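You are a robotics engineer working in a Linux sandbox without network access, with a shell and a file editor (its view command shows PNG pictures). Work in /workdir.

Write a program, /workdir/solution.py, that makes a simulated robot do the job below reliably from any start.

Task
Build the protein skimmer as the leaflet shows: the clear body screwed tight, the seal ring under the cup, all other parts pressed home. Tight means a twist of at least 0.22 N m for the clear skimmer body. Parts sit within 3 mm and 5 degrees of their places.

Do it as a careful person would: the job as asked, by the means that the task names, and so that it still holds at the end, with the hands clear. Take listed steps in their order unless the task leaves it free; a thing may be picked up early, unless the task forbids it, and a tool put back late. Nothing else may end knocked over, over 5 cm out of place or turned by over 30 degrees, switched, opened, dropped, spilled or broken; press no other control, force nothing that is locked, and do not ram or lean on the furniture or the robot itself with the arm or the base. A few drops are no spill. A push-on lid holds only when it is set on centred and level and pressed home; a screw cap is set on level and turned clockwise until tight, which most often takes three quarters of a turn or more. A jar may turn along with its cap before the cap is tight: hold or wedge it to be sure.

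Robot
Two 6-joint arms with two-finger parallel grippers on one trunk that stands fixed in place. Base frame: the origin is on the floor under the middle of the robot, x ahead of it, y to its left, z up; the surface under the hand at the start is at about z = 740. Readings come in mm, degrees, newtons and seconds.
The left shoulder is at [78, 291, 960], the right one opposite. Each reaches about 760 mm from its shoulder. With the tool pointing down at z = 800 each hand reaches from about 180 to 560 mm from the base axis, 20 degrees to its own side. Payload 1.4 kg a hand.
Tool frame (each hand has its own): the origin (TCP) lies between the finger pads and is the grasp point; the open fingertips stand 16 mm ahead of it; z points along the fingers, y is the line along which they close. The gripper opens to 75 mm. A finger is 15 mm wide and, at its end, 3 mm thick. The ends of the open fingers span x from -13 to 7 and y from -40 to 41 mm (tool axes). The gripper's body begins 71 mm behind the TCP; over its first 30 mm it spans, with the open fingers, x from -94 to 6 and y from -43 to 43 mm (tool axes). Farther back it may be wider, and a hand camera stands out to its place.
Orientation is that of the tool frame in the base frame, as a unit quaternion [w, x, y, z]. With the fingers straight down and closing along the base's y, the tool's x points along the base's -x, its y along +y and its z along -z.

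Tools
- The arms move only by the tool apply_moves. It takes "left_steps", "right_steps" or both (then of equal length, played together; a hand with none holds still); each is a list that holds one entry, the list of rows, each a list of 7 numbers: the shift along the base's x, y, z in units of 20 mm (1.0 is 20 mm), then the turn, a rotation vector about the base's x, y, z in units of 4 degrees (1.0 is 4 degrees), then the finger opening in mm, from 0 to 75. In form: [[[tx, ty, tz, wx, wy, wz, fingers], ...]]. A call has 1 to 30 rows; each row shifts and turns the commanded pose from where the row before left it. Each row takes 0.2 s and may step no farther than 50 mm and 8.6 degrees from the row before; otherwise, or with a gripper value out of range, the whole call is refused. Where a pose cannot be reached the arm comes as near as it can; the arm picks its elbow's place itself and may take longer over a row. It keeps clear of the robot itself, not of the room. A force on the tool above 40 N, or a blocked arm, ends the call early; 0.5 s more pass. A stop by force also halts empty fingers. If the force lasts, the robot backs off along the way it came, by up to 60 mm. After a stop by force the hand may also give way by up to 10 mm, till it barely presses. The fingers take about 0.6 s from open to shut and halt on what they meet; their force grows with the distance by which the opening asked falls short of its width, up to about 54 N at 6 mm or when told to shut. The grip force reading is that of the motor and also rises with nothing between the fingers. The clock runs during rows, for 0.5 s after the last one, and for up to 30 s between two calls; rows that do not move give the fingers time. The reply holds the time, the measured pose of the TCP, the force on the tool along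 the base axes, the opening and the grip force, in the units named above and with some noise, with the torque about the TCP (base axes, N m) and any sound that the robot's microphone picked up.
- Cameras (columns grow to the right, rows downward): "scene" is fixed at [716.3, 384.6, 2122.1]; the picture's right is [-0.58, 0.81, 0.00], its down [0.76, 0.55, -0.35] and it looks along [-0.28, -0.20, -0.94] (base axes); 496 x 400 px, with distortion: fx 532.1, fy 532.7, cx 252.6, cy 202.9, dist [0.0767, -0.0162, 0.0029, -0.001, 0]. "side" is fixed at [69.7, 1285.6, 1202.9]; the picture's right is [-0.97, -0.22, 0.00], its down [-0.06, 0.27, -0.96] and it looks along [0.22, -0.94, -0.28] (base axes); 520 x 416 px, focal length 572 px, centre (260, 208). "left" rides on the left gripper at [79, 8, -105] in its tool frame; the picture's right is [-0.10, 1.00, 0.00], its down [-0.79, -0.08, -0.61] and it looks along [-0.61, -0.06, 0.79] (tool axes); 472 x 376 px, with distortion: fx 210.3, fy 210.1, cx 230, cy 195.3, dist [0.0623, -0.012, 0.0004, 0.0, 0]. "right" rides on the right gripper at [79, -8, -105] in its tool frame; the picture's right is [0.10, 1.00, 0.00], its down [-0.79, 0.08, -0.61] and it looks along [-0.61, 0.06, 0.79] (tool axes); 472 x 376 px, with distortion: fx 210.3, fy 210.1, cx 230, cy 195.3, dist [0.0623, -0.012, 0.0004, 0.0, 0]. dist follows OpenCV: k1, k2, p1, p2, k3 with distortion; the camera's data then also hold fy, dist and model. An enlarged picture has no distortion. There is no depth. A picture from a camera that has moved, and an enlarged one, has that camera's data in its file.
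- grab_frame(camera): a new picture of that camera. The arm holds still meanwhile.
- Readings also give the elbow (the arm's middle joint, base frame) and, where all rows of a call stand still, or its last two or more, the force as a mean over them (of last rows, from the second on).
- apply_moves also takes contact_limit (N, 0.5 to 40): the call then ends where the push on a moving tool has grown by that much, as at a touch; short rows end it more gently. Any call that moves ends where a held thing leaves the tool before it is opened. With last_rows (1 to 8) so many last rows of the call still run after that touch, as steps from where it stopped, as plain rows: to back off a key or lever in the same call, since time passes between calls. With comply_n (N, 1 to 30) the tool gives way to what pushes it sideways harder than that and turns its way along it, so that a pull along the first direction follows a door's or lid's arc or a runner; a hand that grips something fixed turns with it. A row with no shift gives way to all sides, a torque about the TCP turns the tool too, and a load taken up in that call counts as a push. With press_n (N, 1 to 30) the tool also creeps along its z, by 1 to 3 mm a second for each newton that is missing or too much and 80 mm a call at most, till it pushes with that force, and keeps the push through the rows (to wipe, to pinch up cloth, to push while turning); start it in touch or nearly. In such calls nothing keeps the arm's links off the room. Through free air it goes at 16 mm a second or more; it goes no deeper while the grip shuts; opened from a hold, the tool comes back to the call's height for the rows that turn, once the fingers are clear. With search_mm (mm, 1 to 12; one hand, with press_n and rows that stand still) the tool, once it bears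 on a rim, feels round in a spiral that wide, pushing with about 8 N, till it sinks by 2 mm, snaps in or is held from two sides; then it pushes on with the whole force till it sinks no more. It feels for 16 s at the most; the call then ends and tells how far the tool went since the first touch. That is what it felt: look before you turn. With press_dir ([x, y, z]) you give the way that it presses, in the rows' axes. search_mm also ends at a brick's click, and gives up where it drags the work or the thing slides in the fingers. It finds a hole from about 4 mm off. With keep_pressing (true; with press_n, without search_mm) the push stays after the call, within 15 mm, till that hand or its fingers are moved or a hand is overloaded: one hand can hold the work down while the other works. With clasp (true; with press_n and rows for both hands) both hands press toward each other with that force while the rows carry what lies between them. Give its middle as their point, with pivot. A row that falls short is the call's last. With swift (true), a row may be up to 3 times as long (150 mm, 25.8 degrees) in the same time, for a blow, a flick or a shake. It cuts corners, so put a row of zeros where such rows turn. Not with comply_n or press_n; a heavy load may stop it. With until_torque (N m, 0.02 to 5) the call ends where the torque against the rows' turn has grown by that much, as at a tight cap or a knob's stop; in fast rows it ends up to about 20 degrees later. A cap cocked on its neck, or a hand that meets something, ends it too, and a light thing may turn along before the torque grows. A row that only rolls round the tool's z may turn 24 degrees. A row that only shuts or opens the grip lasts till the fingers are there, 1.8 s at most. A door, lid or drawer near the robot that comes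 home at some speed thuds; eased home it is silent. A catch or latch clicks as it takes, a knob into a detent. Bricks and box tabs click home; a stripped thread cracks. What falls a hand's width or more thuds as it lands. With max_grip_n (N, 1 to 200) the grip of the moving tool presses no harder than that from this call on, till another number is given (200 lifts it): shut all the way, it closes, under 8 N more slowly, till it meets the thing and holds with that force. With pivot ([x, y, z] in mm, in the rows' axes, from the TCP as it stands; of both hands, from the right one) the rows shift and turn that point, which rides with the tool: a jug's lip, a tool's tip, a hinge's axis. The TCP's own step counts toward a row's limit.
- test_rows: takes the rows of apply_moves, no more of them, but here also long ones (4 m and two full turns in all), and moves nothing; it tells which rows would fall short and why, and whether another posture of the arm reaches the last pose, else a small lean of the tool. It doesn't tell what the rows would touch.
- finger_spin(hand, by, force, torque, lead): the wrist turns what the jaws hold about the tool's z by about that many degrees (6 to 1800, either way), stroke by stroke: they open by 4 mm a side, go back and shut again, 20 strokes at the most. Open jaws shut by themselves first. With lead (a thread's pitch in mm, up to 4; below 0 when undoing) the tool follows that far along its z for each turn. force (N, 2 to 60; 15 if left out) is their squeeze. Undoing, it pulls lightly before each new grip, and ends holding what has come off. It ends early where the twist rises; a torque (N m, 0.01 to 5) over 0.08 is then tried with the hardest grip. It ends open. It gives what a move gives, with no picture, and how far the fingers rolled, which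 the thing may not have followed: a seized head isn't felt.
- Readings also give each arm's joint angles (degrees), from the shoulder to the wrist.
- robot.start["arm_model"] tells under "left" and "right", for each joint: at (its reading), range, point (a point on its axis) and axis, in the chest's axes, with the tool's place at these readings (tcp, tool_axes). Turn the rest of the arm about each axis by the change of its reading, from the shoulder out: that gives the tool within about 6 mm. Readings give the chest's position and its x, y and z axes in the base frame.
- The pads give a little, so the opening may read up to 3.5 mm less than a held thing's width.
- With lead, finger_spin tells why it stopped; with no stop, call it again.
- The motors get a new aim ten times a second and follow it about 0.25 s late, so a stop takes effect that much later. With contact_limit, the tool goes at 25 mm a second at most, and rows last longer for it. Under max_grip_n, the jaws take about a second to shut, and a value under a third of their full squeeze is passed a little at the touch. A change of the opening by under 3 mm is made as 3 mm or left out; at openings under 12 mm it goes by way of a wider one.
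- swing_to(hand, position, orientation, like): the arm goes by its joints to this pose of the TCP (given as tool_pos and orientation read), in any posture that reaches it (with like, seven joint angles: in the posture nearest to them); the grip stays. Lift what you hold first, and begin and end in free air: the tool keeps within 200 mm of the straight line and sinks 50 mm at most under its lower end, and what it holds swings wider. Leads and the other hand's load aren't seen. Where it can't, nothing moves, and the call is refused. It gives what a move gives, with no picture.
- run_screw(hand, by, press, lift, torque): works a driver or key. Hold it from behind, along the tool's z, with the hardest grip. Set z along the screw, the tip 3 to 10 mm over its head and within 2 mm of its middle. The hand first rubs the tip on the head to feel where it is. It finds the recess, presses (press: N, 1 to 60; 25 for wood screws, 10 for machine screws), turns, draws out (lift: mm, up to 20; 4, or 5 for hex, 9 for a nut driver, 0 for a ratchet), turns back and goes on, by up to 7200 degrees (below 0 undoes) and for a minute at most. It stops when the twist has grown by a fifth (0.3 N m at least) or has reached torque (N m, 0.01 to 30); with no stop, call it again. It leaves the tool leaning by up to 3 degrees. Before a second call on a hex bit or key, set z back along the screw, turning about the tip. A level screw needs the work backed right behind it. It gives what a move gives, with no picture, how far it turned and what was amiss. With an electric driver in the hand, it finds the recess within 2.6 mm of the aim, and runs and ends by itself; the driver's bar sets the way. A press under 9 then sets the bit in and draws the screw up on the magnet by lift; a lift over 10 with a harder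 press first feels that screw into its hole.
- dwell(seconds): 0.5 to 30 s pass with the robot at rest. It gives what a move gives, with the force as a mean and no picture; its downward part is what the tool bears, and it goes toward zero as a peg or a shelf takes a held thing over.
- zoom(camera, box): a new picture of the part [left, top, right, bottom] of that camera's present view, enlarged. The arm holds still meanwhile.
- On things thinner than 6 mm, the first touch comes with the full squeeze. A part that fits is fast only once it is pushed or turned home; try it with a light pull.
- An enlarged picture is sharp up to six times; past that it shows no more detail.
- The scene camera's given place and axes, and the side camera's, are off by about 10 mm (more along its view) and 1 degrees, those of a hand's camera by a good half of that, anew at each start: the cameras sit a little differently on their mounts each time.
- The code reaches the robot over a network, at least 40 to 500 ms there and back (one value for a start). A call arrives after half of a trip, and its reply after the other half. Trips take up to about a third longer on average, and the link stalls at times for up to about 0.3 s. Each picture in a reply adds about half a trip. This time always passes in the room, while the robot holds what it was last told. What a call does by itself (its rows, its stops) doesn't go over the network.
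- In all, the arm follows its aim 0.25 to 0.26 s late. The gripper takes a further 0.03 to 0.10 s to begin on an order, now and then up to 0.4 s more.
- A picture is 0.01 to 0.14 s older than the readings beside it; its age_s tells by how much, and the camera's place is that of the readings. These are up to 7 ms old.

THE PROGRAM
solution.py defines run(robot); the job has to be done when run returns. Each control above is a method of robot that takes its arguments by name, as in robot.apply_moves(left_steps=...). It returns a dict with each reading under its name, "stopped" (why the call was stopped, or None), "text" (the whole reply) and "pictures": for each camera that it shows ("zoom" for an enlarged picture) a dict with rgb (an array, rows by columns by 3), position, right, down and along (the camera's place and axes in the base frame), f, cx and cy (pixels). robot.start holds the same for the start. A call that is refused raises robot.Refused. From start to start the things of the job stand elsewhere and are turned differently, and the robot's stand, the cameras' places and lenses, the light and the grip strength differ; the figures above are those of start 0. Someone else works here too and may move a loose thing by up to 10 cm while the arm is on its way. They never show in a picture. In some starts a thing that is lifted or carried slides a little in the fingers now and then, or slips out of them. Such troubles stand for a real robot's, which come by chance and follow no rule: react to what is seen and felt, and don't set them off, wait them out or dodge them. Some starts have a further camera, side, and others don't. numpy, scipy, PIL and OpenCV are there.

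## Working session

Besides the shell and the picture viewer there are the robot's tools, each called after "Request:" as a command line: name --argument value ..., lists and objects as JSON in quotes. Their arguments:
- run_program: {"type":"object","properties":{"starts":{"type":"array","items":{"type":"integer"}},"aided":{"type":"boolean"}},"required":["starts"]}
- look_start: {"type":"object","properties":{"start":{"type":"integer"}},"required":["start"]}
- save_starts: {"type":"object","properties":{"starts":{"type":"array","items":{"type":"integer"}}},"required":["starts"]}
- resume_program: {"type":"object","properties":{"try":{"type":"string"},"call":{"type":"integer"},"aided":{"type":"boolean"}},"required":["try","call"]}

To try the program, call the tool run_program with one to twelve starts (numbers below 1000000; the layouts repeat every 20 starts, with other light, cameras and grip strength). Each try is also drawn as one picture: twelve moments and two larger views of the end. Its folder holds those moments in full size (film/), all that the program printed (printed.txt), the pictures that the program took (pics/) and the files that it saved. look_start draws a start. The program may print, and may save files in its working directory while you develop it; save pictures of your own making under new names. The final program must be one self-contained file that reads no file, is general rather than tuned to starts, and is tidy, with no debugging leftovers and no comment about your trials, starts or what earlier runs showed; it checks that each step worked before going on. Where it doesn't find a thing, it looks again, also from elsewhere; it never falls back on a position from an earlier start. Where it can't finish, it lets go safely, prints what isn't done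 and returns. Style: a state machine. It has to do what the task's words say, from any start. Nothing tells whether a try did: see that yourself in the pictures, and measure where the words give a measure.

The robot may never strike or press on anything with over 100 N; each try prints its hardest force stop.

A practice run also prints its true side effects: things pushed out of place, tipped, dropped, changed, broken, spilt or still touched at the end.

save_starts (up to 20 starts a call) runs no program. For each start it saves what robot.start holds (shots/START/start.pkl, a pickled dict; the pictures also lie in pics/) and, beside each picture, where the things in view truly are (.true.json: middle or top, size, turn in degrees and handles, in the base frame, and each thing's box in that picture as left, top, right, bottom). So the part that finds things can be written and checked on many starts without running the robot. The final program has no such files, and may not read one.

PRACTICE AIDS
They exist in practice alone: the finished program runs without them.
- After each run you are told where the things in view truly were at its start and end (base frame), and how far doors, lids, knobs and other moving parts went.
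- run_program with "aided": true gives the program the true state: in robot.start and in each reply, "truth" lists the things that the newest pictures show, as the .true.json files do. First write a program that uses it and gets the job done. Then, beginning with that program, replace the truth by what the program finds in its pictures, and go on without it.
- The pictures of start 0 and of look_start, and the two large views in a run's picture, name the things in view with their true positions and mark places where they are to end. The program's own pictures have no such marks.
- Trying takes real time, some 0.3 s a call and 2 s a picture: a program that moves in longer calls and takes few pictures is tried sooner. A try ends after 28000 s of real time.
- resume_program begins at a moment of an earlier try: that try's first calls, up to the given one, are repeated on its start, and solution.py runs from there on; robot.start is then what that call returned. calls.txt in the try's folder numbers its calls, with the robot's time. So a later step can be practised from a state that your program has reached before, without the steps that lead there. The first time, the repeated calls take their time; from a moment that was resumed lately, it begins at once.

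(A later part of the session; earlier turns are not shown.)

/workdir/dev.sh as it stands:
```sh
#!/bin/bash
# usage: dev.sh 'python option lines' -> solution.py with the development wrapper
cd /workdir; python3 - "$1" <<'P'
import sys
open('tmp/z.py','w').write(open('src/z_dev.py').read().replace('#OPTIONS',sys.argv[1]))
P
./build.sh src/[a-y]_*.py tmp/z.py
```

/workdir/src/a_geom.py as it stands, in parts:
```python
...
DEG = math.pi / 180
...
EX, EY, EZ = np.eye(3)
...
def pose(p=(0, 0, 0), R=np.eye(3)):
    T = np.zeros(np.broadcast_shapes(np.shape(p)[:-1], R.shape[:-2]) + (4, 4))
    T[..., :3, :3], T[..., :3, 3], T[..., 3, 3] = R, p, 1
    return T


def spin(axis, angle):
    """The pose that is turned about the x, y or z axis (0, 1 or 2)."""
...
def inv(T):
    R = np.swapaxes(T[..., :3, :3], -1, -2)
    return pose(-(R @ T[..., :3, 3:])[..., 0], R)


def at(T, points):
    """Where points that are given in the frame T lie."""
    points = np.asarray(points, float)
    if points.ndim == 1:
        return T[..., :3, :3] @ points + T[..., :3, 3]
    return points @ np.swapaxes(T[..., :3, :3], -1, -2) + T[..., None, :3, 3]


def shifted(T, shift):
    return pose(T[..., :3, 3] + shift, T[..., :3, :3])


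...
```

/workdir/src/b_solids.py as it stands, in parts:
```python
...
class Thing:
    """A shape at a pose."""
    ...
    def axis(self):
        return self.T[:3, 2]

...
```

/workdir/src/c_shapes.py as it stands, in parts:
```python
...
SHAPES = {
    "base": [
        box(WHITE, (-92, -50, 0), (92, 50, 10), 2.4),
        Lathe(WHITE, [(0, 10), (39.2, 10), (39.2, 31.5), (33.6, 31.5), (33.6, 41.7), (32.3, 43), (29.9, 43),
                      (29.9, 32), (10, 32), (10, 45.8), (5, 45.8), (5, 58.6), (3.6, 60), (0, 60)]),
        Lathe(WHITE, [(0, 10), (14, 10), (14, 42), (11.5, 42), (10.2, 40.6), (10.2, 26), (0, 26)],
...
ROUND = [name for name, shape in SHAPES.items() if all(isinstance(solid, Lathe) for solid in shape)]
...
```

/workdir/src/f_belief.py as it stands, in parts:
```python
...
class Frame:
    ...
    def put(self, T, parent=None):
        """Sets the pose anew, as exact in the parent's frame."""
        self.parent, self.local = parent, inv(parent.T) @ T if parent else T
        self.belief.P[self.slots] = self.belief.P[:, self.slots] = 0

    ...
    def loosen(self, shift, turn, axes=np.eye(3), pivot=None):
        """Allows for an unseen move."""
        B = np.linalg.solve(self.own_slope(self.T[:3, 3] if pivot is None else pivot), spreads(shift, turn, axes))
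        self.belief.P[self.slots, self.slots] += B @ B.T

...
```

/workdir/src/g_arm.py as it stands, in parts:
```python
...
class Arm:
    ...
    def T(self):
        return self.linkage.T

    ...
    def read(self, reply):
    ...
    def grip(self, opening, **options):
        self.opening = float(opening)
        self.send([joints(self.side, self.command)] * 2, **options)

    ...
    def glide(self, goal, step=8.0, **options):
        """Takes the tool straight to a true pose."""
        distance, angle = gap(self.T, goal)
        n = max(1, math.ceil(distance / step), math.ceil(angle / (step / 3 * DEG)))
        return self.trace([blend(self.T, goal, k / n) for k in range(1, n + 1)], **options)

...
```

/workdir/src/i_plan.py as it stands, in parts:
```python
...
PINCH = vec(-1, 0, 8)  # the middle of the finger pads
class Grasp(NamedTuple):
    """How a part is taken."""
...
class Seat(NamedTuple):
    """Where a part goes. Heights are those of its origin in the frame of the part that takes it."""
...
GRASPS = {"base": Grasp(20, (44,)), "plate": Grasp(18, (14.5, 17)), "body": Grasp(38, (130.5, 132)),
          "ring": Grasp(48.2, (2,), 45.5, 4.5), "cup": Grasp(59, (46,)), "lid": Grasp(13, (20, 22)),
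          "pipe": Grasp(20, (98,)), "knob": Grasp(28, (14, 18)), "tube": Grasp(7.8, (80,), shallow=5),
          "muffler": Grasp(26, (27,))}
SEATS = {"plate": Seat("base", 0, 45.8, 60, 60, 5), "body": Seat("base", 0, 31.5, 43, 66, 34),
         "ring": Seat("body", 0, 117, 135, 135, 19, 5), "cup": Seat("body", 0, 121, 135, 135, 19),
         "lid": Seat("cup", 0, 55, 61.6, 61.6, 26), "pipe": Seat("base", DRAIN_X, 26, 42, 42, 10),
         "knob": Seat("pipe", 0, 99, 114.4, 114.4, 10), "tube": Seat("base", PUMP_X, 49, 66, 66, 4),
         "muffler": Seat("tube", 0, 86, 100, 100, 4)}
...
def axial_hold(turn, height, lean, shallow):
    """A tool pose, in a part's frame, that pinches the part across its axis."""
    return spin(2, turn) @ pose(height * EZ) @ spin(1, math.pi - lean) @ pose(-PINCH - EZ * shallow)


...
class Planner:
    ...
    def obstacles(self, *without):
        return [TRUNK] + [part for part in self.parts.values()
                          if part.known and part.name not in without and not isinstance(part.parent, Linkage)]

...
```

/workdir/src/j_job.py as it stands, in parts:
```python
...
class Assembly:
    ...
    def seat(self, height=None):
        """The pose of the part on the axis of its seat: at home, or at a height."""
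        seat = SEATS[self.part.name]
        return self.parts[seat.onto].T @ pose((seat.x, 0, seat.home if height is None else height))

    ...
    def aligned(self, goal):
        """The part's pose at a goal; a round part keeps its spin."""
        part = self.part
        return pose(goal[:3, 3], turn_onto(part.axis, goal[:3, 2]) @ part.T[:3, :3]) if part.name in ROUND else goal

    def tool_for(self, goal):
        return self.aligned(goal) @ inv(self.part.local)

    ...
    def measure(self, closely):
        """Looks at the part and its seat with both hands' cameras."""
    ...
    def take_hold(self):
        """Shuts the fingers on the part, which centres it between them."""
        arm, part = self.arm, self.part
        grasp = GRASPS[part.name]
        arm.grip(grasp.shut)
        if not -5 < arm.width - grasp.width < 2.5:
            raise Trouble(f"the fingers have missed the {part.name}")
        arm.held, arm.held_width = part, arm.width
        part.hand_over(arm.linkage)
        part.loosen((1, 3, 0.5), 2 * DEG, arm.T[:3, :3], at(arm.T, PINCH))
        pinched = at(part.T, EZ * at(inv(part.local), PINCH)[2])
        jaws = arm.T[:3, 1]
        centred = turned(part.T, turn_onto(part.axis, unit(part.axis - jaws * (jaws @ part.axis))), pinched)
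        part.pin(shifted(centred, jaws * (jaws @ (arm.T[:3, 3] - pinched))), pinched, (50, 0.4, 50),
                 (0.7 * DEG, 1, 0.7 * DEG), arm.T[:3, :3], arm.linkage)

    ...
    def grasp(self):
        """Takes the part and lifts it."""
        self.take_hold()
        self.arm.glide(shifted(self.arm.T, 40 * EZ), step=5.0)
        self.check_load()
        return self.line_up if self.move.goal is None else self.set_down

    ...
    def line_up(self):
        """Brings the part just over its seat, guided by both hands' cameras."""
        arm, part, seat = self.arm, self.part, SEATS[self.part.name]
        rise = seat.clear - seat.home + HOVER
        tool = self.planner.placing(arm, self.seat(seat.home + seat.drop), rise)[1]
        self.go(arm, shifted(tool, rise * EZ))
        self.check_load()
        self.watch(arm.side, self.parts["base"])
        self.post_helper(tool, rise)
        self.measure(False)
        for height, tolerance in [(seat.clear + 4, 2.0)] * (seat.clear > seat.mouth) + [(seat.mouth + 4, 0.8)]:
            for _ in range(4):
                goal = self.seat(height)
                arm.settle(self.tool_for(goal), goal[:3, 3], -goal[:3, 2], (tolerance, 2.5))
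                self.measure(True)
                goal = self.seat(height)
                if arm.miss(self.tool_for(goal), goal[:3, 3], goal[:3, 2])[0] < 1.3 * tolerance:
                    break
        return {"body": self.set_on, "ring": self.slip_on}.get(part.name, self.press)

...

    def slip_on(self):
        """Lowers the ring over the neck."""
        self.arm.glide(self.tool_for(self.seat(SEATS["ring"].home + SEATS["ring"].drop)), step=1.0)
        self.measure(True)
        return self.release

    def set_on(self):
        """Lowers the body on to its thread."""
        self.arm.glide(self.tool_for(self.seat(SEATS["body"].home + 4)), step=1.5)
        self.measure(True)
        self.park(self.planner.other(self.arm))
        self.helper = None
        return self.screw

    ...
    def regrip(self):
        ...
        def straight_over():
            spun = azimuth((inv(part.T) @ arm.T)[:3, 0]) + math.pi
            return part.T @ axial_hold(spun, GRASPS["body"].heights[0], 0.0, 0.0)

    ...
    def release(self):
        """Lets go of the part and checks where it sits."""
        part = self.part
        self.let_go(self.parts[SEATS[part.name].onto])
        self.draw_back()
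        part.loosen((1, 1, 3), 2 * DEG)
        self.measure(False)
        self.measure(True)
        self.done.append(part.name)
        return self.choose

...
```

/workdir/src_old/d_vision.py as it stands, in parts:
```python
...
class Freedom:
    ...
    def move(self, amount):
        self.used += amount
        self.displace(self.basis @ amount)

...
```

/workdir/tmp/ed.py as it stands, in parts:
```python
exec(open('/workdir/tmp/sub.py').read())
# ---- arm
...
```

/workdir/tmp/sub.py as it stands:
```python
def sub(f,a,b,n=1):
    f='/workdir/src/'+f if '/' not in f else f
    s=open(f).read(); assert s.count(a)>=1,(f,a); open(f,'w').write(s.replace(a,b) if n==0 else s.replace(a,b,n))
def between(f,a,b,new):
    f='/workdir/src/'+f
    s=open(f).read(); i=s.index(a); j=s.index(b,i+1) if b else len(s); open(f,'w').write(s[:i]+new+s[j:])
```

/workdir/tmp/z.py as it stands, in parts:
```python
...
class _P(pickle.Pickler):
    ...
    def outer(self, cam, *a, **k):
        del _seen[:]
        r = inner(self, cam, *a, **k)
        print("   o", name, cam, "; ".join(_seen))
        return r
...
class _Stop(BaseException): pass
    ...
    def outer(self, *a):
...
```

```bash
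cd /workdir && cat src/h_eyes.py src/i_plan.py; cat tmp/sub.py tmp/plan.py
```

```text
# ------------------------------------------------------------------ looking

SEEN, MISSING, HIDDEN = "seen", "missing", "hidden"
FINEST = 0.2  # mm to a pixel; the shapes are not known any better


class Camera(Frame):
    def __init__(self, robot, belief, name, arm=None):
        self.robot, self.name, self.arm = robot, name, arm
        self.whole = View(robot.start["pictures"][name])
        self.bend = (robot.start["pictures"][name].get("dist", [0.0]))[0]
        T = arm.T @ inv(reported_pose(robot.start, name)) @ self.whole.T if arm else self.whole.T
        super().__init__(belief, T, arm and arm.linkage)
        self.loosen((4, 4, 8) if arm else (10, 10, 18), (0.6 if arm else 1.0) * DEG, T[:3, :3])

    def lens(self, T=None):
        """The whole view, for reckoning, from where the camera is or would be."""
        self.whole.T = self.T if T is None else T
        return self.whole

    def picture(self, pixels=None, least=1 / 6):
        """The whole picture, or the enlarged part of it that holds some pixels."""
        if pixels is None:
            return self.robot.grab_frame(camera=self.name)["pictures"][self.name]
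        whole = self.whole
        out = (pixels - whole.centre) / whole.f
        pixels = whole.centre + whole.f * out * (1 + self.bend * np.minimum((out ** 2).sum(1, keepdims=True), 2))
        low, high = pixels.min(0).clip(0, whole.size), pixels.max(0).clip(0, whole.size)
        size = whole.size * np.clip(((high - low) / whole.size).max(), least, 1)
        corner = ((low + high - size) / 2).clip(0, whole.size - size)
        return self.robot.zoom(camera=self.name, box=np.r_[corner, corner + size].round().astype(int).tolist())[
            "pictures"]["zoom"]

    def view(self, points=None, margin=0.0):
        """A new view: the whole one, or one of some points with a margin in mm around them."""
        if points is None:
            view = View(self.picture(), self.whole.table)
        else:
            around = self.T[:3, :2] @ np.array([(1, 1, -1, -1), (1, -1, 1, -1)]) * margin
            pixels = self.lens().project(points[:, None] + around.T).reshape(-1, 2)
            least = max(1 / 6, FINEST * self.whole.f / norm(points.mean(0) - self.T[:3, 3]))
            view = View(self.picture(pixels, least), self.whole.table)
        view.T = self.T
        return view


class Eyes:
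    """Fits the things that are expected to the pictures, and hands the results to the filter."""

    def __init__(self, robot, belief, parts, arms):
        self.belief, self.parts, self.arms = belief, parts, arms
        self.cameras = {name: Camera(robot, belief, name, arms.get(name)) for name in robot.start["pictures"]}

    def scenery(self, eye, without=()):
        """All that may hide something from an eye."""
        things = [part for part in self.parts.values() if part.known] + [TRUNK]
        for arm in self.arms.values():
            centres, radii = arm.balls(arm.q, laden=False)
            outer = (radii > 12.6) & (norm(centres - eye) > radii + 45)
            things += [arm.fingers, Thing([Balls(centres[outer], radii[outer])], np.eye(4))]
        return [thing for thing in things if thing not in without]

    def sight(self, view, camera, part, group=None):
        """Looks for a part where it should be in a view; or for a group of parts that shares its error."""
        view.T = camera.T
        others = self.scenery(view.origin, group or [part])
        thing = Thing(part.shape, part.T) if group is None else merged(group)
        outline = Outline(view, thing, [thing] + others)
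        if len(outline) < 14:
            return HIDDEN
        pivot = outline.points().mean(0)
        H, S = part.doubt(camera, pivot)
        pixel = norm(pivot - view.origin) / view.f
        across = 0.12 + 0.25 * pixel + (3.0 if group else 0.0)
        along = across + 0.004 * norm(pivot - view.origin)
        noise = spreads((across, across, along), 0.3 * DEG, turn_onto(EZ, unit(pivot - view.origin)))
        S = S + noise @ noise.T
        basis = np.linalg.cholesky(S)

        slide = (view.project(pivot + 0.01 * basis[:3].T) - view.project(pivot)).T / 0.01
        unslide = np.linalg.pinv(slide)
        far = min(3.5 * np.linalg.norm(slide, 2), 150.0)
        warp = np.percentile(norm(outline.slopes(pivot) @ basis @ (np.eye(6) - unslide @ slide)), 75)
        reach = int(np.clip(2 * warp + far / 12 + 1, 3, 20))
        shifts = best_shifts(view, [thing], others, far, 3) if far > 2.5 else np.zeros((1, 2))
        best = None
        for shift in shifts:
            fit = Fit(view, thing, others, basis, pivot, unslide @ shift, (reach, max(3, reach // 2), 3))
            if best is None or fit.support - fit.surprise / 200 > best.support - best.surprise / 200:
                best = fit
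            if best.support > 0.7 and best.surprise < 20:
                break
        if best.support < 0.42 or best.surprise > 40:
            return MISSING if len(outline) > 30 else HIDDEN
        self.belief.learn(H, S, best.twist, best.covariance)
        return SEEN

    def look(self, name, parts, points=None, margin=15.0):
        """Takes a picture of some points, or else of some parts, and looks for the parts in it in turn."""
        camera = self.cameras[name]
        if points is None:
            points = np.vstack([at(part.T, part.corners()) for part in parts])
        view = camera.view(points, margin)
        return {part.name: self.sight(view, camera, part) for part in parts}

    def glance(self, name, lost=False):
        """Looks for everything in a whole picture; first for all of it together if the camera's pose is `lost`."""
        camera = self.cameras[name]
        view = camera.view()
        parts = [part for part in self.parts.values() if part.known and part.name != "leaflet"]
        if lost and self.sight(view, camera, self.parts["base"], [p for p in parts if not p.parent]) != SEEN:
            return {}
        parts.sort(key=lambda part: norm(part.middle - view.origin) / np.ptp(part.corners(), axis=0).max())
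        return {part.name: self.sight(view, camera, part) for part in parts}

    def overview(self, name):
        """A view of the whole work area by a fixed camera, stitched from enlarged pictures."""
        camera = self.cameras[name]
        lens = camera.lens()
        area = np.stack(np.meshgrid(np.arange(150.0, 900, 40), np.arange(-740.0, 750, 40), [TABLE]), -1).reshape(-1, 3)
        pixels = lens.project(area)
        pixels = pixels[lens.shows(pixels)]
        across = math.ceil(norm(lens.origin - vec(450, 0, TABLE)) / lens.f / 1.2)
        size = lens.size / across
        tiles = [camera.picture(np.array([cell * size - 4, (cell + 1) * size + 4]))
                 for cell in np.unique(pixels // size, axis=0)]
        view = View(stitched(camera.picture(), tiles))
        view.T = camera.T
        return view

    def discover(self, search, name, part):
        """Searches a camera's view for a part that rests on the table, and makes sure by a closer look."""
        camera = self.cameras[name]
        search.view.T = camera.T
        part.forget()
        for score, T in search.find(part.name, self.scenery(camera.T[:3, 3]))[:3]:
            if score < 0.22:
                break
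            part.stand(T, 60, 20 * DEG)
            part.pin(part.T, part.middle, (2, 2, 25), 2 * DEG, camera.T[:3, :3], camera)
            if self.look(name, [part])[part.name] != MISSING:
                return
            part.forget()


def merged(things):
    """Several things as one."""
    shape = []
    for thing in things:
        for solid in map(copy.copy, thing.shape):
            solid.place = thing.T @ solid.place
            shape.append(solid)
    return Thing(shape, np.eye(4))
# ------------------------------------------------------------------ planning

PINCH = vec(-1, 0, 8)  # the middle of the finger pads


class Grasp(NamedTuple):
    """How a part is taken."""
    width: float  # of what lies between the pads
    heights: tuple  # where on its axis
    shut: float = 0.0  # the opening to ask for
    shallow: float = 0.0  # how much nearer to the fingertips than the middle of the pads


class Seat(NamedTuple):
    """Where a part goes. Heights are those of its origin in the frame of the part that takes it."""
    onto: str
    x: float
    home: float
    mouth: float  # where the two first meet
    clear: float  # where it has passed all that it goes over
    radius: float  # of the joint
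    drop: float = 0.0  # how far above home it is let go


GRASPS = {"base": Grasp(20, (44,)), "plate": Grasp(18, (14.5, 17)), "body": Grasp(38, (130.5, 132)),
          "ring": Grasp(48.2, (2,), 45.5, 4.5), "cup": Grasp(59, (46,)), "lid": Grasp(13, (20, 22)),
          "pipe": Grasp(20, (98,)), "knob": Grasp(28, (14, 18)), "tube": Grasp(7.8, (80,), shallow=5),
          "muffler": Grasp(26, (27,))}
SEATS = {"plate": Seat("base", 0, 45.8, 60, 60, 5), "body": Seat("base", 0, 31.5, 43, 66, 34),
         "ring": Seat("body", 0, 117, 135, 135, 19, 5), "cup": Seat("body", 0, 121, 135, 135, 19),
         "lid": Seat("cup", 0, 55, 61.6, 61.6, 26), "pipe": Seat("base", DRAIN_X, 26, 42, 42, 10),
         "knob": Seat("pipe", 0, 99, 114.4, 114.4, 10), "tube": Seat("base", PUMP_X, 49, 66, 66, 4),
         "muffler": Seat("tube", 0, 86, 100, 100, 4)}
BACK_OFF, HOVER = 45.0, 16.0


class Move(NamedTuple):
    """An arm takes a part with its tool at `hold` in the part's frame, and brings it to `goal`, or else home."""
    side: str
    hold: np.ndarray
    goal: Optional[np.ndarray]


def backed(T, distance):
    return T @ pose((0, 0, -distance))


def upright(T):
    """The same pose of a round thing, with its y level."""
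    return pose(T[:3, 3]) @ spin(2, azimuth(T[:3, 2]) if T[2, 2] < 0.99 else 0.0) @ spin(1, angle_between(T[:3, 2], EZ))


def axial_hold(turn, height, lean, shallow):
    """A tool pose, in a part's frame, that pinches the part across its axis."""
    return spin(2, turn) @ pose(height * EZ) @ spin(1, math.pi - lean) @ pose(-PINCH - EZ * shallow)


def jaw_opening(name):
    return min(75.0, GRASPS[name].width + 17)


def home_pose(name, base):
    """Where a part belongs if the base stands at a pose."""
    if name == "base":
        return base
    return home_pose(SEATS[name].onto, base) @ pose((SEATS[name].x, 0, SEATS[name].home))


class Planner:
    """Chooses grasps, places and ways that the arms can manage without touching anything."""

    def __init__(self, parts, arms):
        self.parts, self.arms = parts, arms
        self.near_edge = 300.0

    def obstacles(self, *without):
        return [TRUNK] + [part for part in self.parts.values()
                          if part.known and part.name not in without and not isinstance(part.parent, Linkage)]

    def other(self, arm):
        return self.arms["right" if arm.side == "left" else "left"]

    @staticmethod
    def gaps(arm, q, things, opening=None, laden=True):
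        """The room that an arm has at each of some joint readings, to the things and to the table."""
        centres, radii = arm.balls(q, opening, laden)
        radii = radii + 4 * (radii > 12.6)
        return clearance(centres, radii, things), (centres[..., 2] - radii).min(-1) - TABLE

    def effort(self, arm, tools, things, name, rise):
        """How awkward each tool pose is to come to, along the fingers and from above; infinite if it can't be."""
        costs = np.full(len(tools), np.inf)
        q = arm.linkage.solve(np.stack([tools, backed(tools, BACK_OFF / 2), backed(tools, BACK_OFF),
                                        shifted(tools, EZ * rise)], 1))
        room = joint_room(q).min(1) / DEG
        fine = np.flatnonzero(room > 2.5)
        if len(fine):
            around, under = (g.min(1) for g in self.gaps(arm, q[fine], things, jaw_opening(name), laden=False))
            around = np.minimum(around, self.gaps(arm, q[fine, 0], things, GRASPS[name].width, laden=False)[0] + 1)
            cost = (np.maximum(10 - room[fine], 0) / 5) ** 2 + (np.maximum(16 - around, 0) / 7) ** 2 \
                + ((q[fine, 0, 4:] / (100 * DEG)) ** 2).sum(1) * 0.5
            costs[fine] = np.where((around > 2.5) & (under > 0.3), cost, np.inf)
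        return costs

    def stances(self, name, T, things, fitting=False):
        """The ways to hold a part that is at T: for each arm and kind of hold, the cost and the best hold."""
        grasp, found = GRASPS[name], {}
        T = shifted(T, SEATS[name].drop * EZ) if fitting else T
        leans = np.arange(-50, 51, 10) if T[2, 2] > 0.9 and name != "body" else np.arange(-170, 181, 10)
        if fitting and name == "body":
            leans = [0]
        kinds = np.array(list(itertools.product(grasp.heights, leans, range(0, 360, 15))))
        height, lean, turn = kinds.T
        holds = axial_hold(turn * DEG, height[:, None], lean * DEG, grasp.shallow)
        tools = (upright(T) if name in ROUND else T) @ holds
        sound = (tools[:, 2, 2] < 0.2) & (np.abs(tools[:, 2, 1]) < 0.3)
        hand = hand_balls(round(grasp.width + 5))
        sound[sound] = clearance(at(tools[sound], hand[:, :3]), hand[:, 3], [Thing(SHAPES[name], T)]) > 1.7
        kinds, tools = kinds[sound], tools[sound]
        rise = SEATS[name].clear - SEATS[name].home + HOVER if fitting else 40.0
        extra = (kinds[:, 1] / 22) ** 2 if fitting else (np.arccos(-tools[:, 2, 2].clip(-1, 1)) / (45 * DEG)) ** 2
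        extra = extra + 30 * tools[:, 2, 1] ** 2 + 0.1 * (kinds[:, 0] - grasp.heights[0])
        for arm in self.arms.values():
            costs = self.effort(arm, tools, things, name, rise) + extra
            for k in np.argsort(costs)[:np.isfinite(costs).sum()]:
                found.setdefault((arm.side, *kinds[k, :2 if name in ROUND else 3]), (costs[k], inv(T) @ tools[k]))
        return found

    def spots(self, things):
        """Roomy spots on the table: some in easy reach of each arm, and some in reach of both."""
        grid = np.stack(np.meshgrid(np.arange(max(self.near_edge + 55, 260), 560, 25), np.arange(-475.0, 480, 25)), -1)
        grid = grid.reshape(-1, 2)
        column = np.stack([np.c_[grid, np.full(len(grid), TABLE + z)] for z in (8, 50, 100)], 1)
        room = np.minimum(clearance(column, 0.0, things, 120), grid[:, 0] - self.near_edge + 30)
        left, right = (norm(grid - shoulder[:2]) for shoulder in SHOULDER.values())
        found = []
        for far in (np.abs(left - 320), np.abs(right - 320), np.maximum(left, right) - 380) * 2:
            merit = room - 0.35 * far - sum(200 * (norm(grid - spot) < 70) for spot in found)
            found.append(grid[np.where(room > 45, merit, merit - 500).argmax()])
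        return found

    def next_move(self, name):
        """The first move of the cheapest series of moves that brings a part home."""
        part, things = self.parts[name], self.obstacles(name)
        home = self.stances(name, home_pose(name, self.parts["base"].T), things, fitting=True)
        starts = self.stances(name, part.T, things)

        def link(here, there):
            return min(((3 + here[key][0] + there[key][0], key) for key in here if key in there), default=(np.inf, None))

        best, key = link(starts, home)
        goal = None
        if best > 7:
            stages = [resting(name, slant, yaw * DEG, spot) for spot in self.spots(things)
                      for slant in RESTS[name] if slant < 120 and (slant == 0 or name != "cup")
                      for yaw in (range(0, 360, 30) if slant else (0,))]
            shell = skin(name)
            stages = [T for T in stages if clearance(at(T, shell[:, :3]), 2.0, things) > 18]
            ways = [self.stances(name, T, things) for T in stages]
            rolls = [3.0 * (T[2, 2] < 0.9) for T in stages]
            remaining = [roll + link(way, home)[0] for way, roll in zip(ways, rolls)]
            for _ in range(2):
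                onward = sorted(range(len(ways)), key=remaining.__getitem__)[:30]
                remaining = [min([remaining[i]] + [rolls[i] + link(way, ways[k])[0] + remaining[k] for k in onward])
                             for i, way in enumerate(ways)]
            for T, way, rest in zip(stages, ways, remaining):
                cost, first = link(starts, way)
                if cost + rest < best:
                    best, key, goal = cost + rest, first, T
        if key is None:
            raise Trouble(f"there is no way to bring the {name} home")
        self.cost = best
        return Move(key[0], starts[key][1], goal)

    def site_cost(self, site, names):
        """How awkward it is to take these parts, and to fit them, with the base at a site."""
        cost = 0.0
        built = [Thing(SHAPES[name], home_pose(name, site)) for name in ["base", *SEATS] if name not in names]
        for k, name in enumerate(names):
            things = self.obstacles(*(n for n in ["base", *SEATS] if n not in names[k + 1:])) + built
            homes = self.stances(name, home_pose(name, site), things, fitting=True)
            starts = self.stances(name, self.parts[name].T, things)
            direct = min((starts[key][0] + homes[key][0] for key in starts if key in homes), default=np.inf)
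            staged = 5 + sum(min((c for c, _ in ways.values()), default=50) for ways in (starts, homes))
            cost += min(direct, staged)
            built.append(Thing(SHAPES[name], home_pose(name, site)))
        return cost

    def base_move(self, names):
        """A move that brings the base to where these parts can be fitted more easily, if that is worth it."""
        base, things = self.parts["base"], self.obstacles("base")
        sites = np.array([standing(x, y, yaw=yaw * DEG) for x in range(270, 480, 15) for y in range(-200, 201, 20)
                          for yaw in range(0, 360, 15)])
        shell = at(sites, skin("base")[::2, :3])
        inside = shell[..., 0].min(1) > self.near_edge + 15
        sites, shell = sites[inside], shell[inside]
        room = clearance(shell, 0.0, things)
        reach = np.array([norm(sites[:, :2, 3] - shoulder[:2]) for shoulder in SHOULDER.values()])
        rough = (np.maximum(reach - 390, 0) ** 2).sum(0) / 2500 + (np.maximum(reach.min(0) - 390, 0) / 20) ** 2 \
            + ((60 - room) / 25) ** 2 + 1.5 * (1 - sites[:, 1, 0])
        starts = self.stances("base", base.T, things)
        best, move, tried = self.site_cost(base.T, names) - 3, None, []
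        for site in sites[np.argsort(np.where(room > 14, rough, np.inf))[:min(300, (room > 14).sum())]]:
            if any(gap(site, other)[0] < 45 and gap(site, other)[1] < 40 * DEG for other in tried):
                continue
            tried.append(site)
            ends = self.stances("base", site, things)
            cost, key = min(((starts[key][0] + ends[key][0], key) for key in starts if key in ends), default=(99, None))
            cost += self.site_cost(site, names) if key else np.inf
            if cost < best:
                best, move = cost, Move(key[0], starts[key][1], site)
            if len(tried) >= (6 if best < 60 else 20):
                break
        self.cost = best
        return move

    def placing(self, arm, goal, rise):
        """The cost and the best tool pose to bring the held part to a goal; a round part may be spun for it."""
        part = arm.held
        turns = np.arange(0, 360, 5) * DEG if part.name in ROUND else np.zeros(1)
        tools = goal @ spin(2, turns) @ inv(part.local)
        costs = self.effort(arm, tools, self.obstacles(), part.name, rise) + 30 * tools[:, 2, 1] ** 2
        if not np.isfinite(costs.min()):
            raise Trouble(f"the {part.name} can't be put there as it is held")
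        return costs.min(), tools[costs.argmin()]

    def sweep(self, arm, tool, seat, step):
        """Tool poses, a step apart, as far as the arm can turn about a seat's axis; half a turn at most."""
        tools = seat @ spin(2, np.arange(0, math.pi / abs(step)) * step) @ inv(seat) @ tool
        costs = self.effort(arm, tools, self.obstacles("body", "plate"), "body", 10.0)
        jumps = np.abs(np.diff(arm.linkage.solve(tools), axis=0)).max(1) > 4 * abs(step)
        blocked = jumps | (costs[1:] > 3.5) & (costs[1:] >= costs[:-1])
        return tools[:1 + np.r_[blocked, True].argmax()]

    def lookout(self, arm, point, marks, worker_q):
        """Joint readings from which an arm's camera sees marks around a point, across the working camera's view."""
        worker = self.other(arm)
        busy = [worker.bulk(q) for q in worker_q]
        bearing, rise, distance, skew = np.array(list(itertools.product(
            np.arange(0, 360, 15) * DEG, vec(14, 26, 40) * DEG, (220, 290, 380), vec(-25, 0, 25) * DEG))).T
        eyes = point + distance[:, None] * (heading(bearing) * np.cos(rise)[:, None] + EZ * np.sin(rise)[:, None])
        mount = vec(79, 0, -105)
        q = arm.linkage.solve(tool_pose(eyes, bearing + math.pi + skew, 72 * DEG - rise) @ pose(-mount))
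        fine = np.flatnonzero(joint_room(q) > 4 * DEG)
        around, under = self.gaps(arm, q[fine], self.obstacles() + busy, 75)
        fine = fine[np.minimum(around, under) > 35]
        own = at(worker.linkage.chain(worker_q[0])[0], mount) - point
        costs = 2 * np.cos(bearing - azimuth(own)) ** 2 + distance / 200 + rise + np.abs(skew)
        fingers = Thing(worker.fingers.shape, worker.linkage.chain(worker_q[0])[0])
        centres, radii = worker.balls(worker_q[0], laden=False)
        hiding = self.obstacles() + [fingers, Thing([Balls(centres[radii > 12.6], radii[radii > 12.6])], np.eye(4))]
        fine = fine[np.argsort(costs[fine])[:60]]
        for k in fine:
            costs[k] += 8 * np.mean(cast(hiding, eyes[k], unit(marks - eyes[k]))[0] < norm(marks - eyes[k]) - 2)
        return q[fine[np.argsort(costs[fine])[:3]]]

    def route(self, arm, goal):
        """Joint readings by way of which an arm comes to a goal with room to spare."""
        things = self.obstacles() + [self.other(arm).bulk()]
        ends = np.array([arm.q, goal])
        nodes = list(ends)
        for q in ends:
            T = arm.linkage.chain(q)[0]
            inward = unit((SHOULDER[arm.side] - T[:3, 3]) * LEVEL)
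            nodes += [arm.linkage.solve(shifted(T, EZ * up + inward * back))
                      for up, back in ((50, 0), (110, 0), (40, 90), (120, 80), (200, 50), (220, 150))]
        for yaw in np.linspace(*ends[:, 0], 4):
            nodes += [arm.linkage.solve(tool_pose(SHOULDER[arm.side] + heading(yaw) * out + EZ * up, yaw, lean * DEG))
                      for out, up, lean in ((200, 40, 0), (260, 140, 25), (380, 190, 55))]
        nodes = np.array(nodes)
        nodes[2:] = nodes[2:].clip(JOINT_LOW + 5 * DEG, JOINT_HIGH - 5 * DEG)
        apart = norm((nodes[:, None] - nodes) * vec(420, 420, 360, 240, 190, 90))
        at_ends = np.minimum(*self.gaps(arm, ends, things))

        def price(a, b):
            q = np.linspace(nodes[a], nodes[b], 2 + int(apart[a, b] / 18))
            room = np.minimum(*self.gaps(arm, q, things))
            from_ends = norm((q[:, None] - ends) * vec(420, 420, 360, 240, 190, 90))
            if (room < np.minimum((at_ends - 3 + 0.1 * from_ends).min(1), 24)).any():
                return np.inf
            return 40 + apart[a, b] * (1 + np.mean((np.maximum(45 - room, 0) / 15) ** 2))

        queue, done = [(0.0, 0.0, [0], True)], set()
        while queue:
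            _, spent, path, priced = heapq.heappop(queue)
            node = path[-1]
            if node in done:
                continue
            if not priced:
                spent += price(path[-2], node)
                if np.isfinite(spent):
                    heapq.heappush(queue, (spent + apart[node, 1], spent, path, True))
            elif node == 1:
                return nodes[path[1:]]
            else:
                done.add(node)
                for onward in set(range(len(nodes))) - done:
                    guess = spent + 40 + apart[node, onward] + apart[onward, 1]
                    heapq.heappush(queue, (guess, spent, path + [onward], False))
        raise Trouble(f"there is no free way for the {arm.side} arm")
def sub(f,a,b,n=1):
    f='/workdir/src/'+f if '/' not in f else f
    s=open(f).read(); assert s.count(a)>=1,(f,a); open(f,'w').write(s.replace(a,b) if n==0 else s.replace(a,b,n))
def between(f,a,b,new):
    f='/workdir/src/'+f
    s=open(f).read(); i=s.index(a); j=s.index(b,i+1) if b else len(s); open(f,'w').write(s[:i]+new+s[j:])
exec(open('/workdir/exp/dev.py').read())
class R: pass
def setup(s):
    robot=R(); robot.start=pickle.load(open(f'shots/{s}/start.pkl','rb'))
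    B=Belief(); parts={n:Part(B,n) for n in SHAPES}; arms={h:Arm(robot,B,h) for h in SHOULDER}
    f=f'tmp/lay{s}.pkl'
    if not os.path.exists(f):
        v=View(pickle.load(open(f'tmp/mos{s}.pkl','rb'))); S=Search(v); W=[]; found={}
        for n in ('leaflet','base','holder','body','muffler','lid','plate','knob','cup','pipe'):
            r=S.find(n,W); found[n]=r[0][1] if r and r[0][0]>.3 else true_things(survey_truth(s).values())[n].T; W.append(Thing(SHAPES[n],found[n]))
        found['ring']=found['holder']@pose((RING_X,0,19)); found['tube']=found['holder']@pose((TUBE_X,0,10))
        pickle.dump((found,S.near_edge()),open(f,'wb'))
    found,edge=pickle.load(open(f,'rb'))
    for n,T in found.items():
        if n in('ring','tube'): parts[n].put(T); parts[n].found=True
        else: parts[n].stand(T,1,DEG)
    P=Planner(parts,arms); P.near_edge=edge
    for a in arms.values(): a.linkage.advance(joints(a.side,tool_pose((150,520*a.sign,1020),-15*a.sign*DEG,22*DEG)))
    return parts,arms,P
def desc(m,part):
    T=part.T@m.hold; return '%s%d'%(m.side[0].upper(),round(angle_between(-m.hold[:3,2],EZ)/DEG))
if __name__=='__main__':
  for s in map(int,sys.argv[1:]):
    parts,arms,P=setup(s); t0=time.time(); names=list(SEATS)
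    m=P.base_move(names); out=['edge %d cost %.0f'%(P.near_edge,P.cost)]
    if m: out.append(desc(m,parts['base'])+'->(%d,%d,%d)'%(*m.goal[:2,3],azimuth(m.goal[:3,0])/DEG)); parts['base'].put(m.goal)
    out.append('%.0fs'%(time.time()-t0))
    for n in names:
        o=n+':'
        for k in range(5):
            try: m=P.next_move(n)
            except Trouble as e: o+='FAIL'; break
            if k==0: o+='[%.0f]'%P.cost
            o+=desc(m,parts[n])+('>' if m.goal is not None else '')
            if m.goal is None: break
            parts[n].put(m.goal)
        parts[n].put(home_pose(n,parts['base'].T)); out.append(o)
    print(s,'%.0fs'%(time.time()-t0),*out,flush=True)
```

```bash
cd /workdir && cat > tmp/e.py <<'E'
exec(open('/workdir/tmp/sub.py').read())
sub('i_plan.py','''    shut: float = 0.0  # the opening to ask for
    shallow: float = 0.0  # how much nearer to the fingertips than the middle of the pads
''','''    shallow: float = 0.0  # how much nearer to the fingertips than the middle of the pads
    dip: float = 0.0  # how much deeper the fingertips then go, unless they meet what the part lies on
    out: float = 0.0  # how far off its axis, for a part that is taken by its wall
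''')
sub('i_plan.py','"ring": Grasp(48.2, (2,), 45.5, 4.5)','"ring": Grasp(4.2, (2,), 6.5, 2.5, 22)')
sub('i_plan.py','Grasp(7.8, (80,), shallow=5)','Grasp(7.8, (80,), 5, 1.5)')
sub('i_plan.py','Seat("body", 0, 117, 135, 135, 19, 5)','Seat("body", 0, 117, 135, 135, 19, 24)')
between('i_plan.py','def axial_hold','def jaw_opening','''def axial_hold(turn, height, lean=0.0, out=0.0, shallow=0.0):
    """A tool pose, in a part's frame, that pinches the part across its axis."""
    pinched = np.multiply.outer(height, EZ) + np.multiply.outer(out, EY)
    return spin(2, turn) @ pose(pinched) @ spin(1, math.pi - lean) @ pose(-PINCH - EZ * shallow)


''')
sub('i_plan.py','''        kinds = np.array(list(itertools.product(grasp.heights, leans, range(0, 360, 15))))
        height, lean, turn = kinds.T
        holds = axial_hold(turn * DEG, height[:, None], lean * DEG, grasp.shallow)
''','''        kinds = np.array(list(itertools.product(grasp.heights, leans, {grasp.out, -grasp.out}, range(0, 360, 15))))
        height, lean, out, turn = kinds.T
        holds = axial_hold(turn * DEG, height, lean * DEG, out, grasp.shallow)
''')
sub('i_plan.py','''[Thing(SHAPES[name], T)]) > 1.7''','''[Thing(SHAPES[name], T)]) > 1.2''')
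sub('i_plan.py','kinds[k, :2 if name in ROUND else 3]','kinds[k, :3 if name in ROUND else 4]')
sub('i_plan.py','''        part, things = self.parts[name], self.obstacles(name)
''','''        part, things = self.parts[name], self.obstacles(name, "holder" if name == "ring" else None)
''')
sub('j_job.py','arm.grip(grasp.shut)','arm.grip(0)')
sub('j_job.py','''        pinched = at(part.T, EZ * at(inv(part.local), PINCH)[2])
        jaws = arm.T[:3, 1]
''','''        jaws = arm.T[:3, 1]
        pinched = at(part.T, EZ * at(inv(part.local), PINCH + EZ * grasp.shallow)[2])
        pinched += jaws * math.copysign(grasp.out, jaws @ (arm.T[:3, 3] - pinched))
''')
sub('j_job.py','GRASPS["body"].heights[0], 0.0, 0.0)','GRASPS["body"].heights[0])')
sub('j_job.py','''        self.take_hold()
        self.arm.glide(shifted(self.arm.T, 40 * EZ), step=5.0)
''','''        if GRASPS[self.part.name].dip:
            self.arm.glide(shifted(self.part.T @ self.move.hold, -GRASPS[self.part.name].dip * EZ), step=1.0)
        self.take_hold()
        self.arm.glide(shifted(self.arm.T, 40 * EZ), step=5.0)
''')
between('j_job.py','    def slip_on','    def set_on','''    def slip_on(self):
        """Lowers the ring till the inner fingertip is on the neck's rim; from there it falls into place."""
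        self.arm.glide(self.tool_for(self.seat(SEATS["ring"].mouth)), step=1.0)
        self.measure(True)
        return self.release

''')
sub('j_job.py','part.loosen((1, 1, 3), 2 * DEG)\n','''if part.name == "ring":
            part.put(self.aligned(self.seat()), part.parent)
        part.loosen((1, 1, 3), 2 * DEG)
''')
sub('j_job.py','[(seat.mouth + 4, 0.8)]','[(seat.mouth + 4 + GRASPS[part.name].dip, 0.8)]')
sub('i_plan.py','Seat("body", 0, 31.5, 43, 66, 34)','Seat("body", 0, 31.5, 43, 66, 34)'.replace('31.5','33')) if 0 else None
E
python3 tmp/e.py; grep -n 'Seat("base", 0, 31.5' src/i_plan.py; ./dev.sh 'RESUME=("019_start14",200,"choose")
STOP_AT=lambda job,state,part: state=="choose" and "cup" in job.done'; export OMP_NUM_THREADS=1; timeout 500 python3 tmp/plan.py 14 0
```

```text
30:SEATS = {"plate": Seat("base", 0, 45.8, 60, 60, 5), "body": Seat("base", 0, 31.5, 43, 66, 34),
14 70s edge 216 cost 73 60s plate:[6]L0 body:[9]L60>R0 ring:[5]R0 cup:[3]R10 lid:[4]R10 pipe:[4]L10 knob:[6]R0 tube:[3]R0 muffler:[10]R50
0 62s edge 144 cost 76 48s plate:[5]L0 body:[11]L70>L0 ring:[5]R0 cup:[3]R10 lid:[5]R20 pipe:[4]L10 knob:[6]L0 tube:[3]R0 muffler:[15]R90>R50>L10
```

Request:
resume_program --try "019_start14" --call 200 --aided true

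```text
start 14: the program ran to its end; ended at 478 s after 84 calls; force stops 0; side effects: none; picture: runs/022_start14/film.png
truly, at the start (base frame, mm): skimmer base middle [379.0, -73.0, 773.0], turned 118.0 degrees; black seal ring middle [490.0, -277.0, 761.0], turned -95.0 degrees; red bubble plate middle [442.0, 105.0, 750.0], turned 33.0 degrees; clear skimmer body middle [590.0, 346.0, 773.0], turned -113.0 degrees; collection cup middle [357.0, -410.0, 771.0], turned 176.0 degrees; red cup lid middle [589.0, -237.0, 753.0], turned -87.0 degrees; grey drain pipe middle [405.0, 335.0, 797.0], turned -87.0 degrees; red level knob middle [543.0, -30.0, 754.0], turned -100.0 degrees; blue air tube middle [482.0, -359.0, 800.0], turned -95.0 degrees; white air muffler middle [440.0, -473.0, 753.0], turned -160.0 degrees; skimmer parts holder middle [487.0, -307.0, 754.0], turned -95.0 degrees
truly, at the end (base frame, mm): skimmer base middle [379.0, -73.0, 773.0], turned 118.0 degrees; black seal ring middle [379.0, -73.0, 893.0], turned -165.0 degrees; red bubble plate middle [379.0, -73.0, 798.0], turned 103.0 degrees; clear skimmer body middle [379.0, -73.0, 842.0], turned -94.0 degrees; collection cup middle [379.0, -73.0, 926.0], turned -137.0 degrees; red cup lid middle [589.0, -237.0, 753.0], turned -87.0 degrees; grey drain pipe middle [405.0, 335.0, 797.0], turned -87.0 degrees; red level knob middle [543.0, -30.0, 754.0], turned -100.0 degrees; blue air tube middle [483.0, -363.0, 800.0], turned -95.0 degrees; white air muffler middle [440.0, -473.0, 753.0], turned -160.0 degrees; skimmer parts holder middle [488.0, -311.0, 754.0], turned -96.0 degrees
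wall 139 cpu 7 calls 284
```

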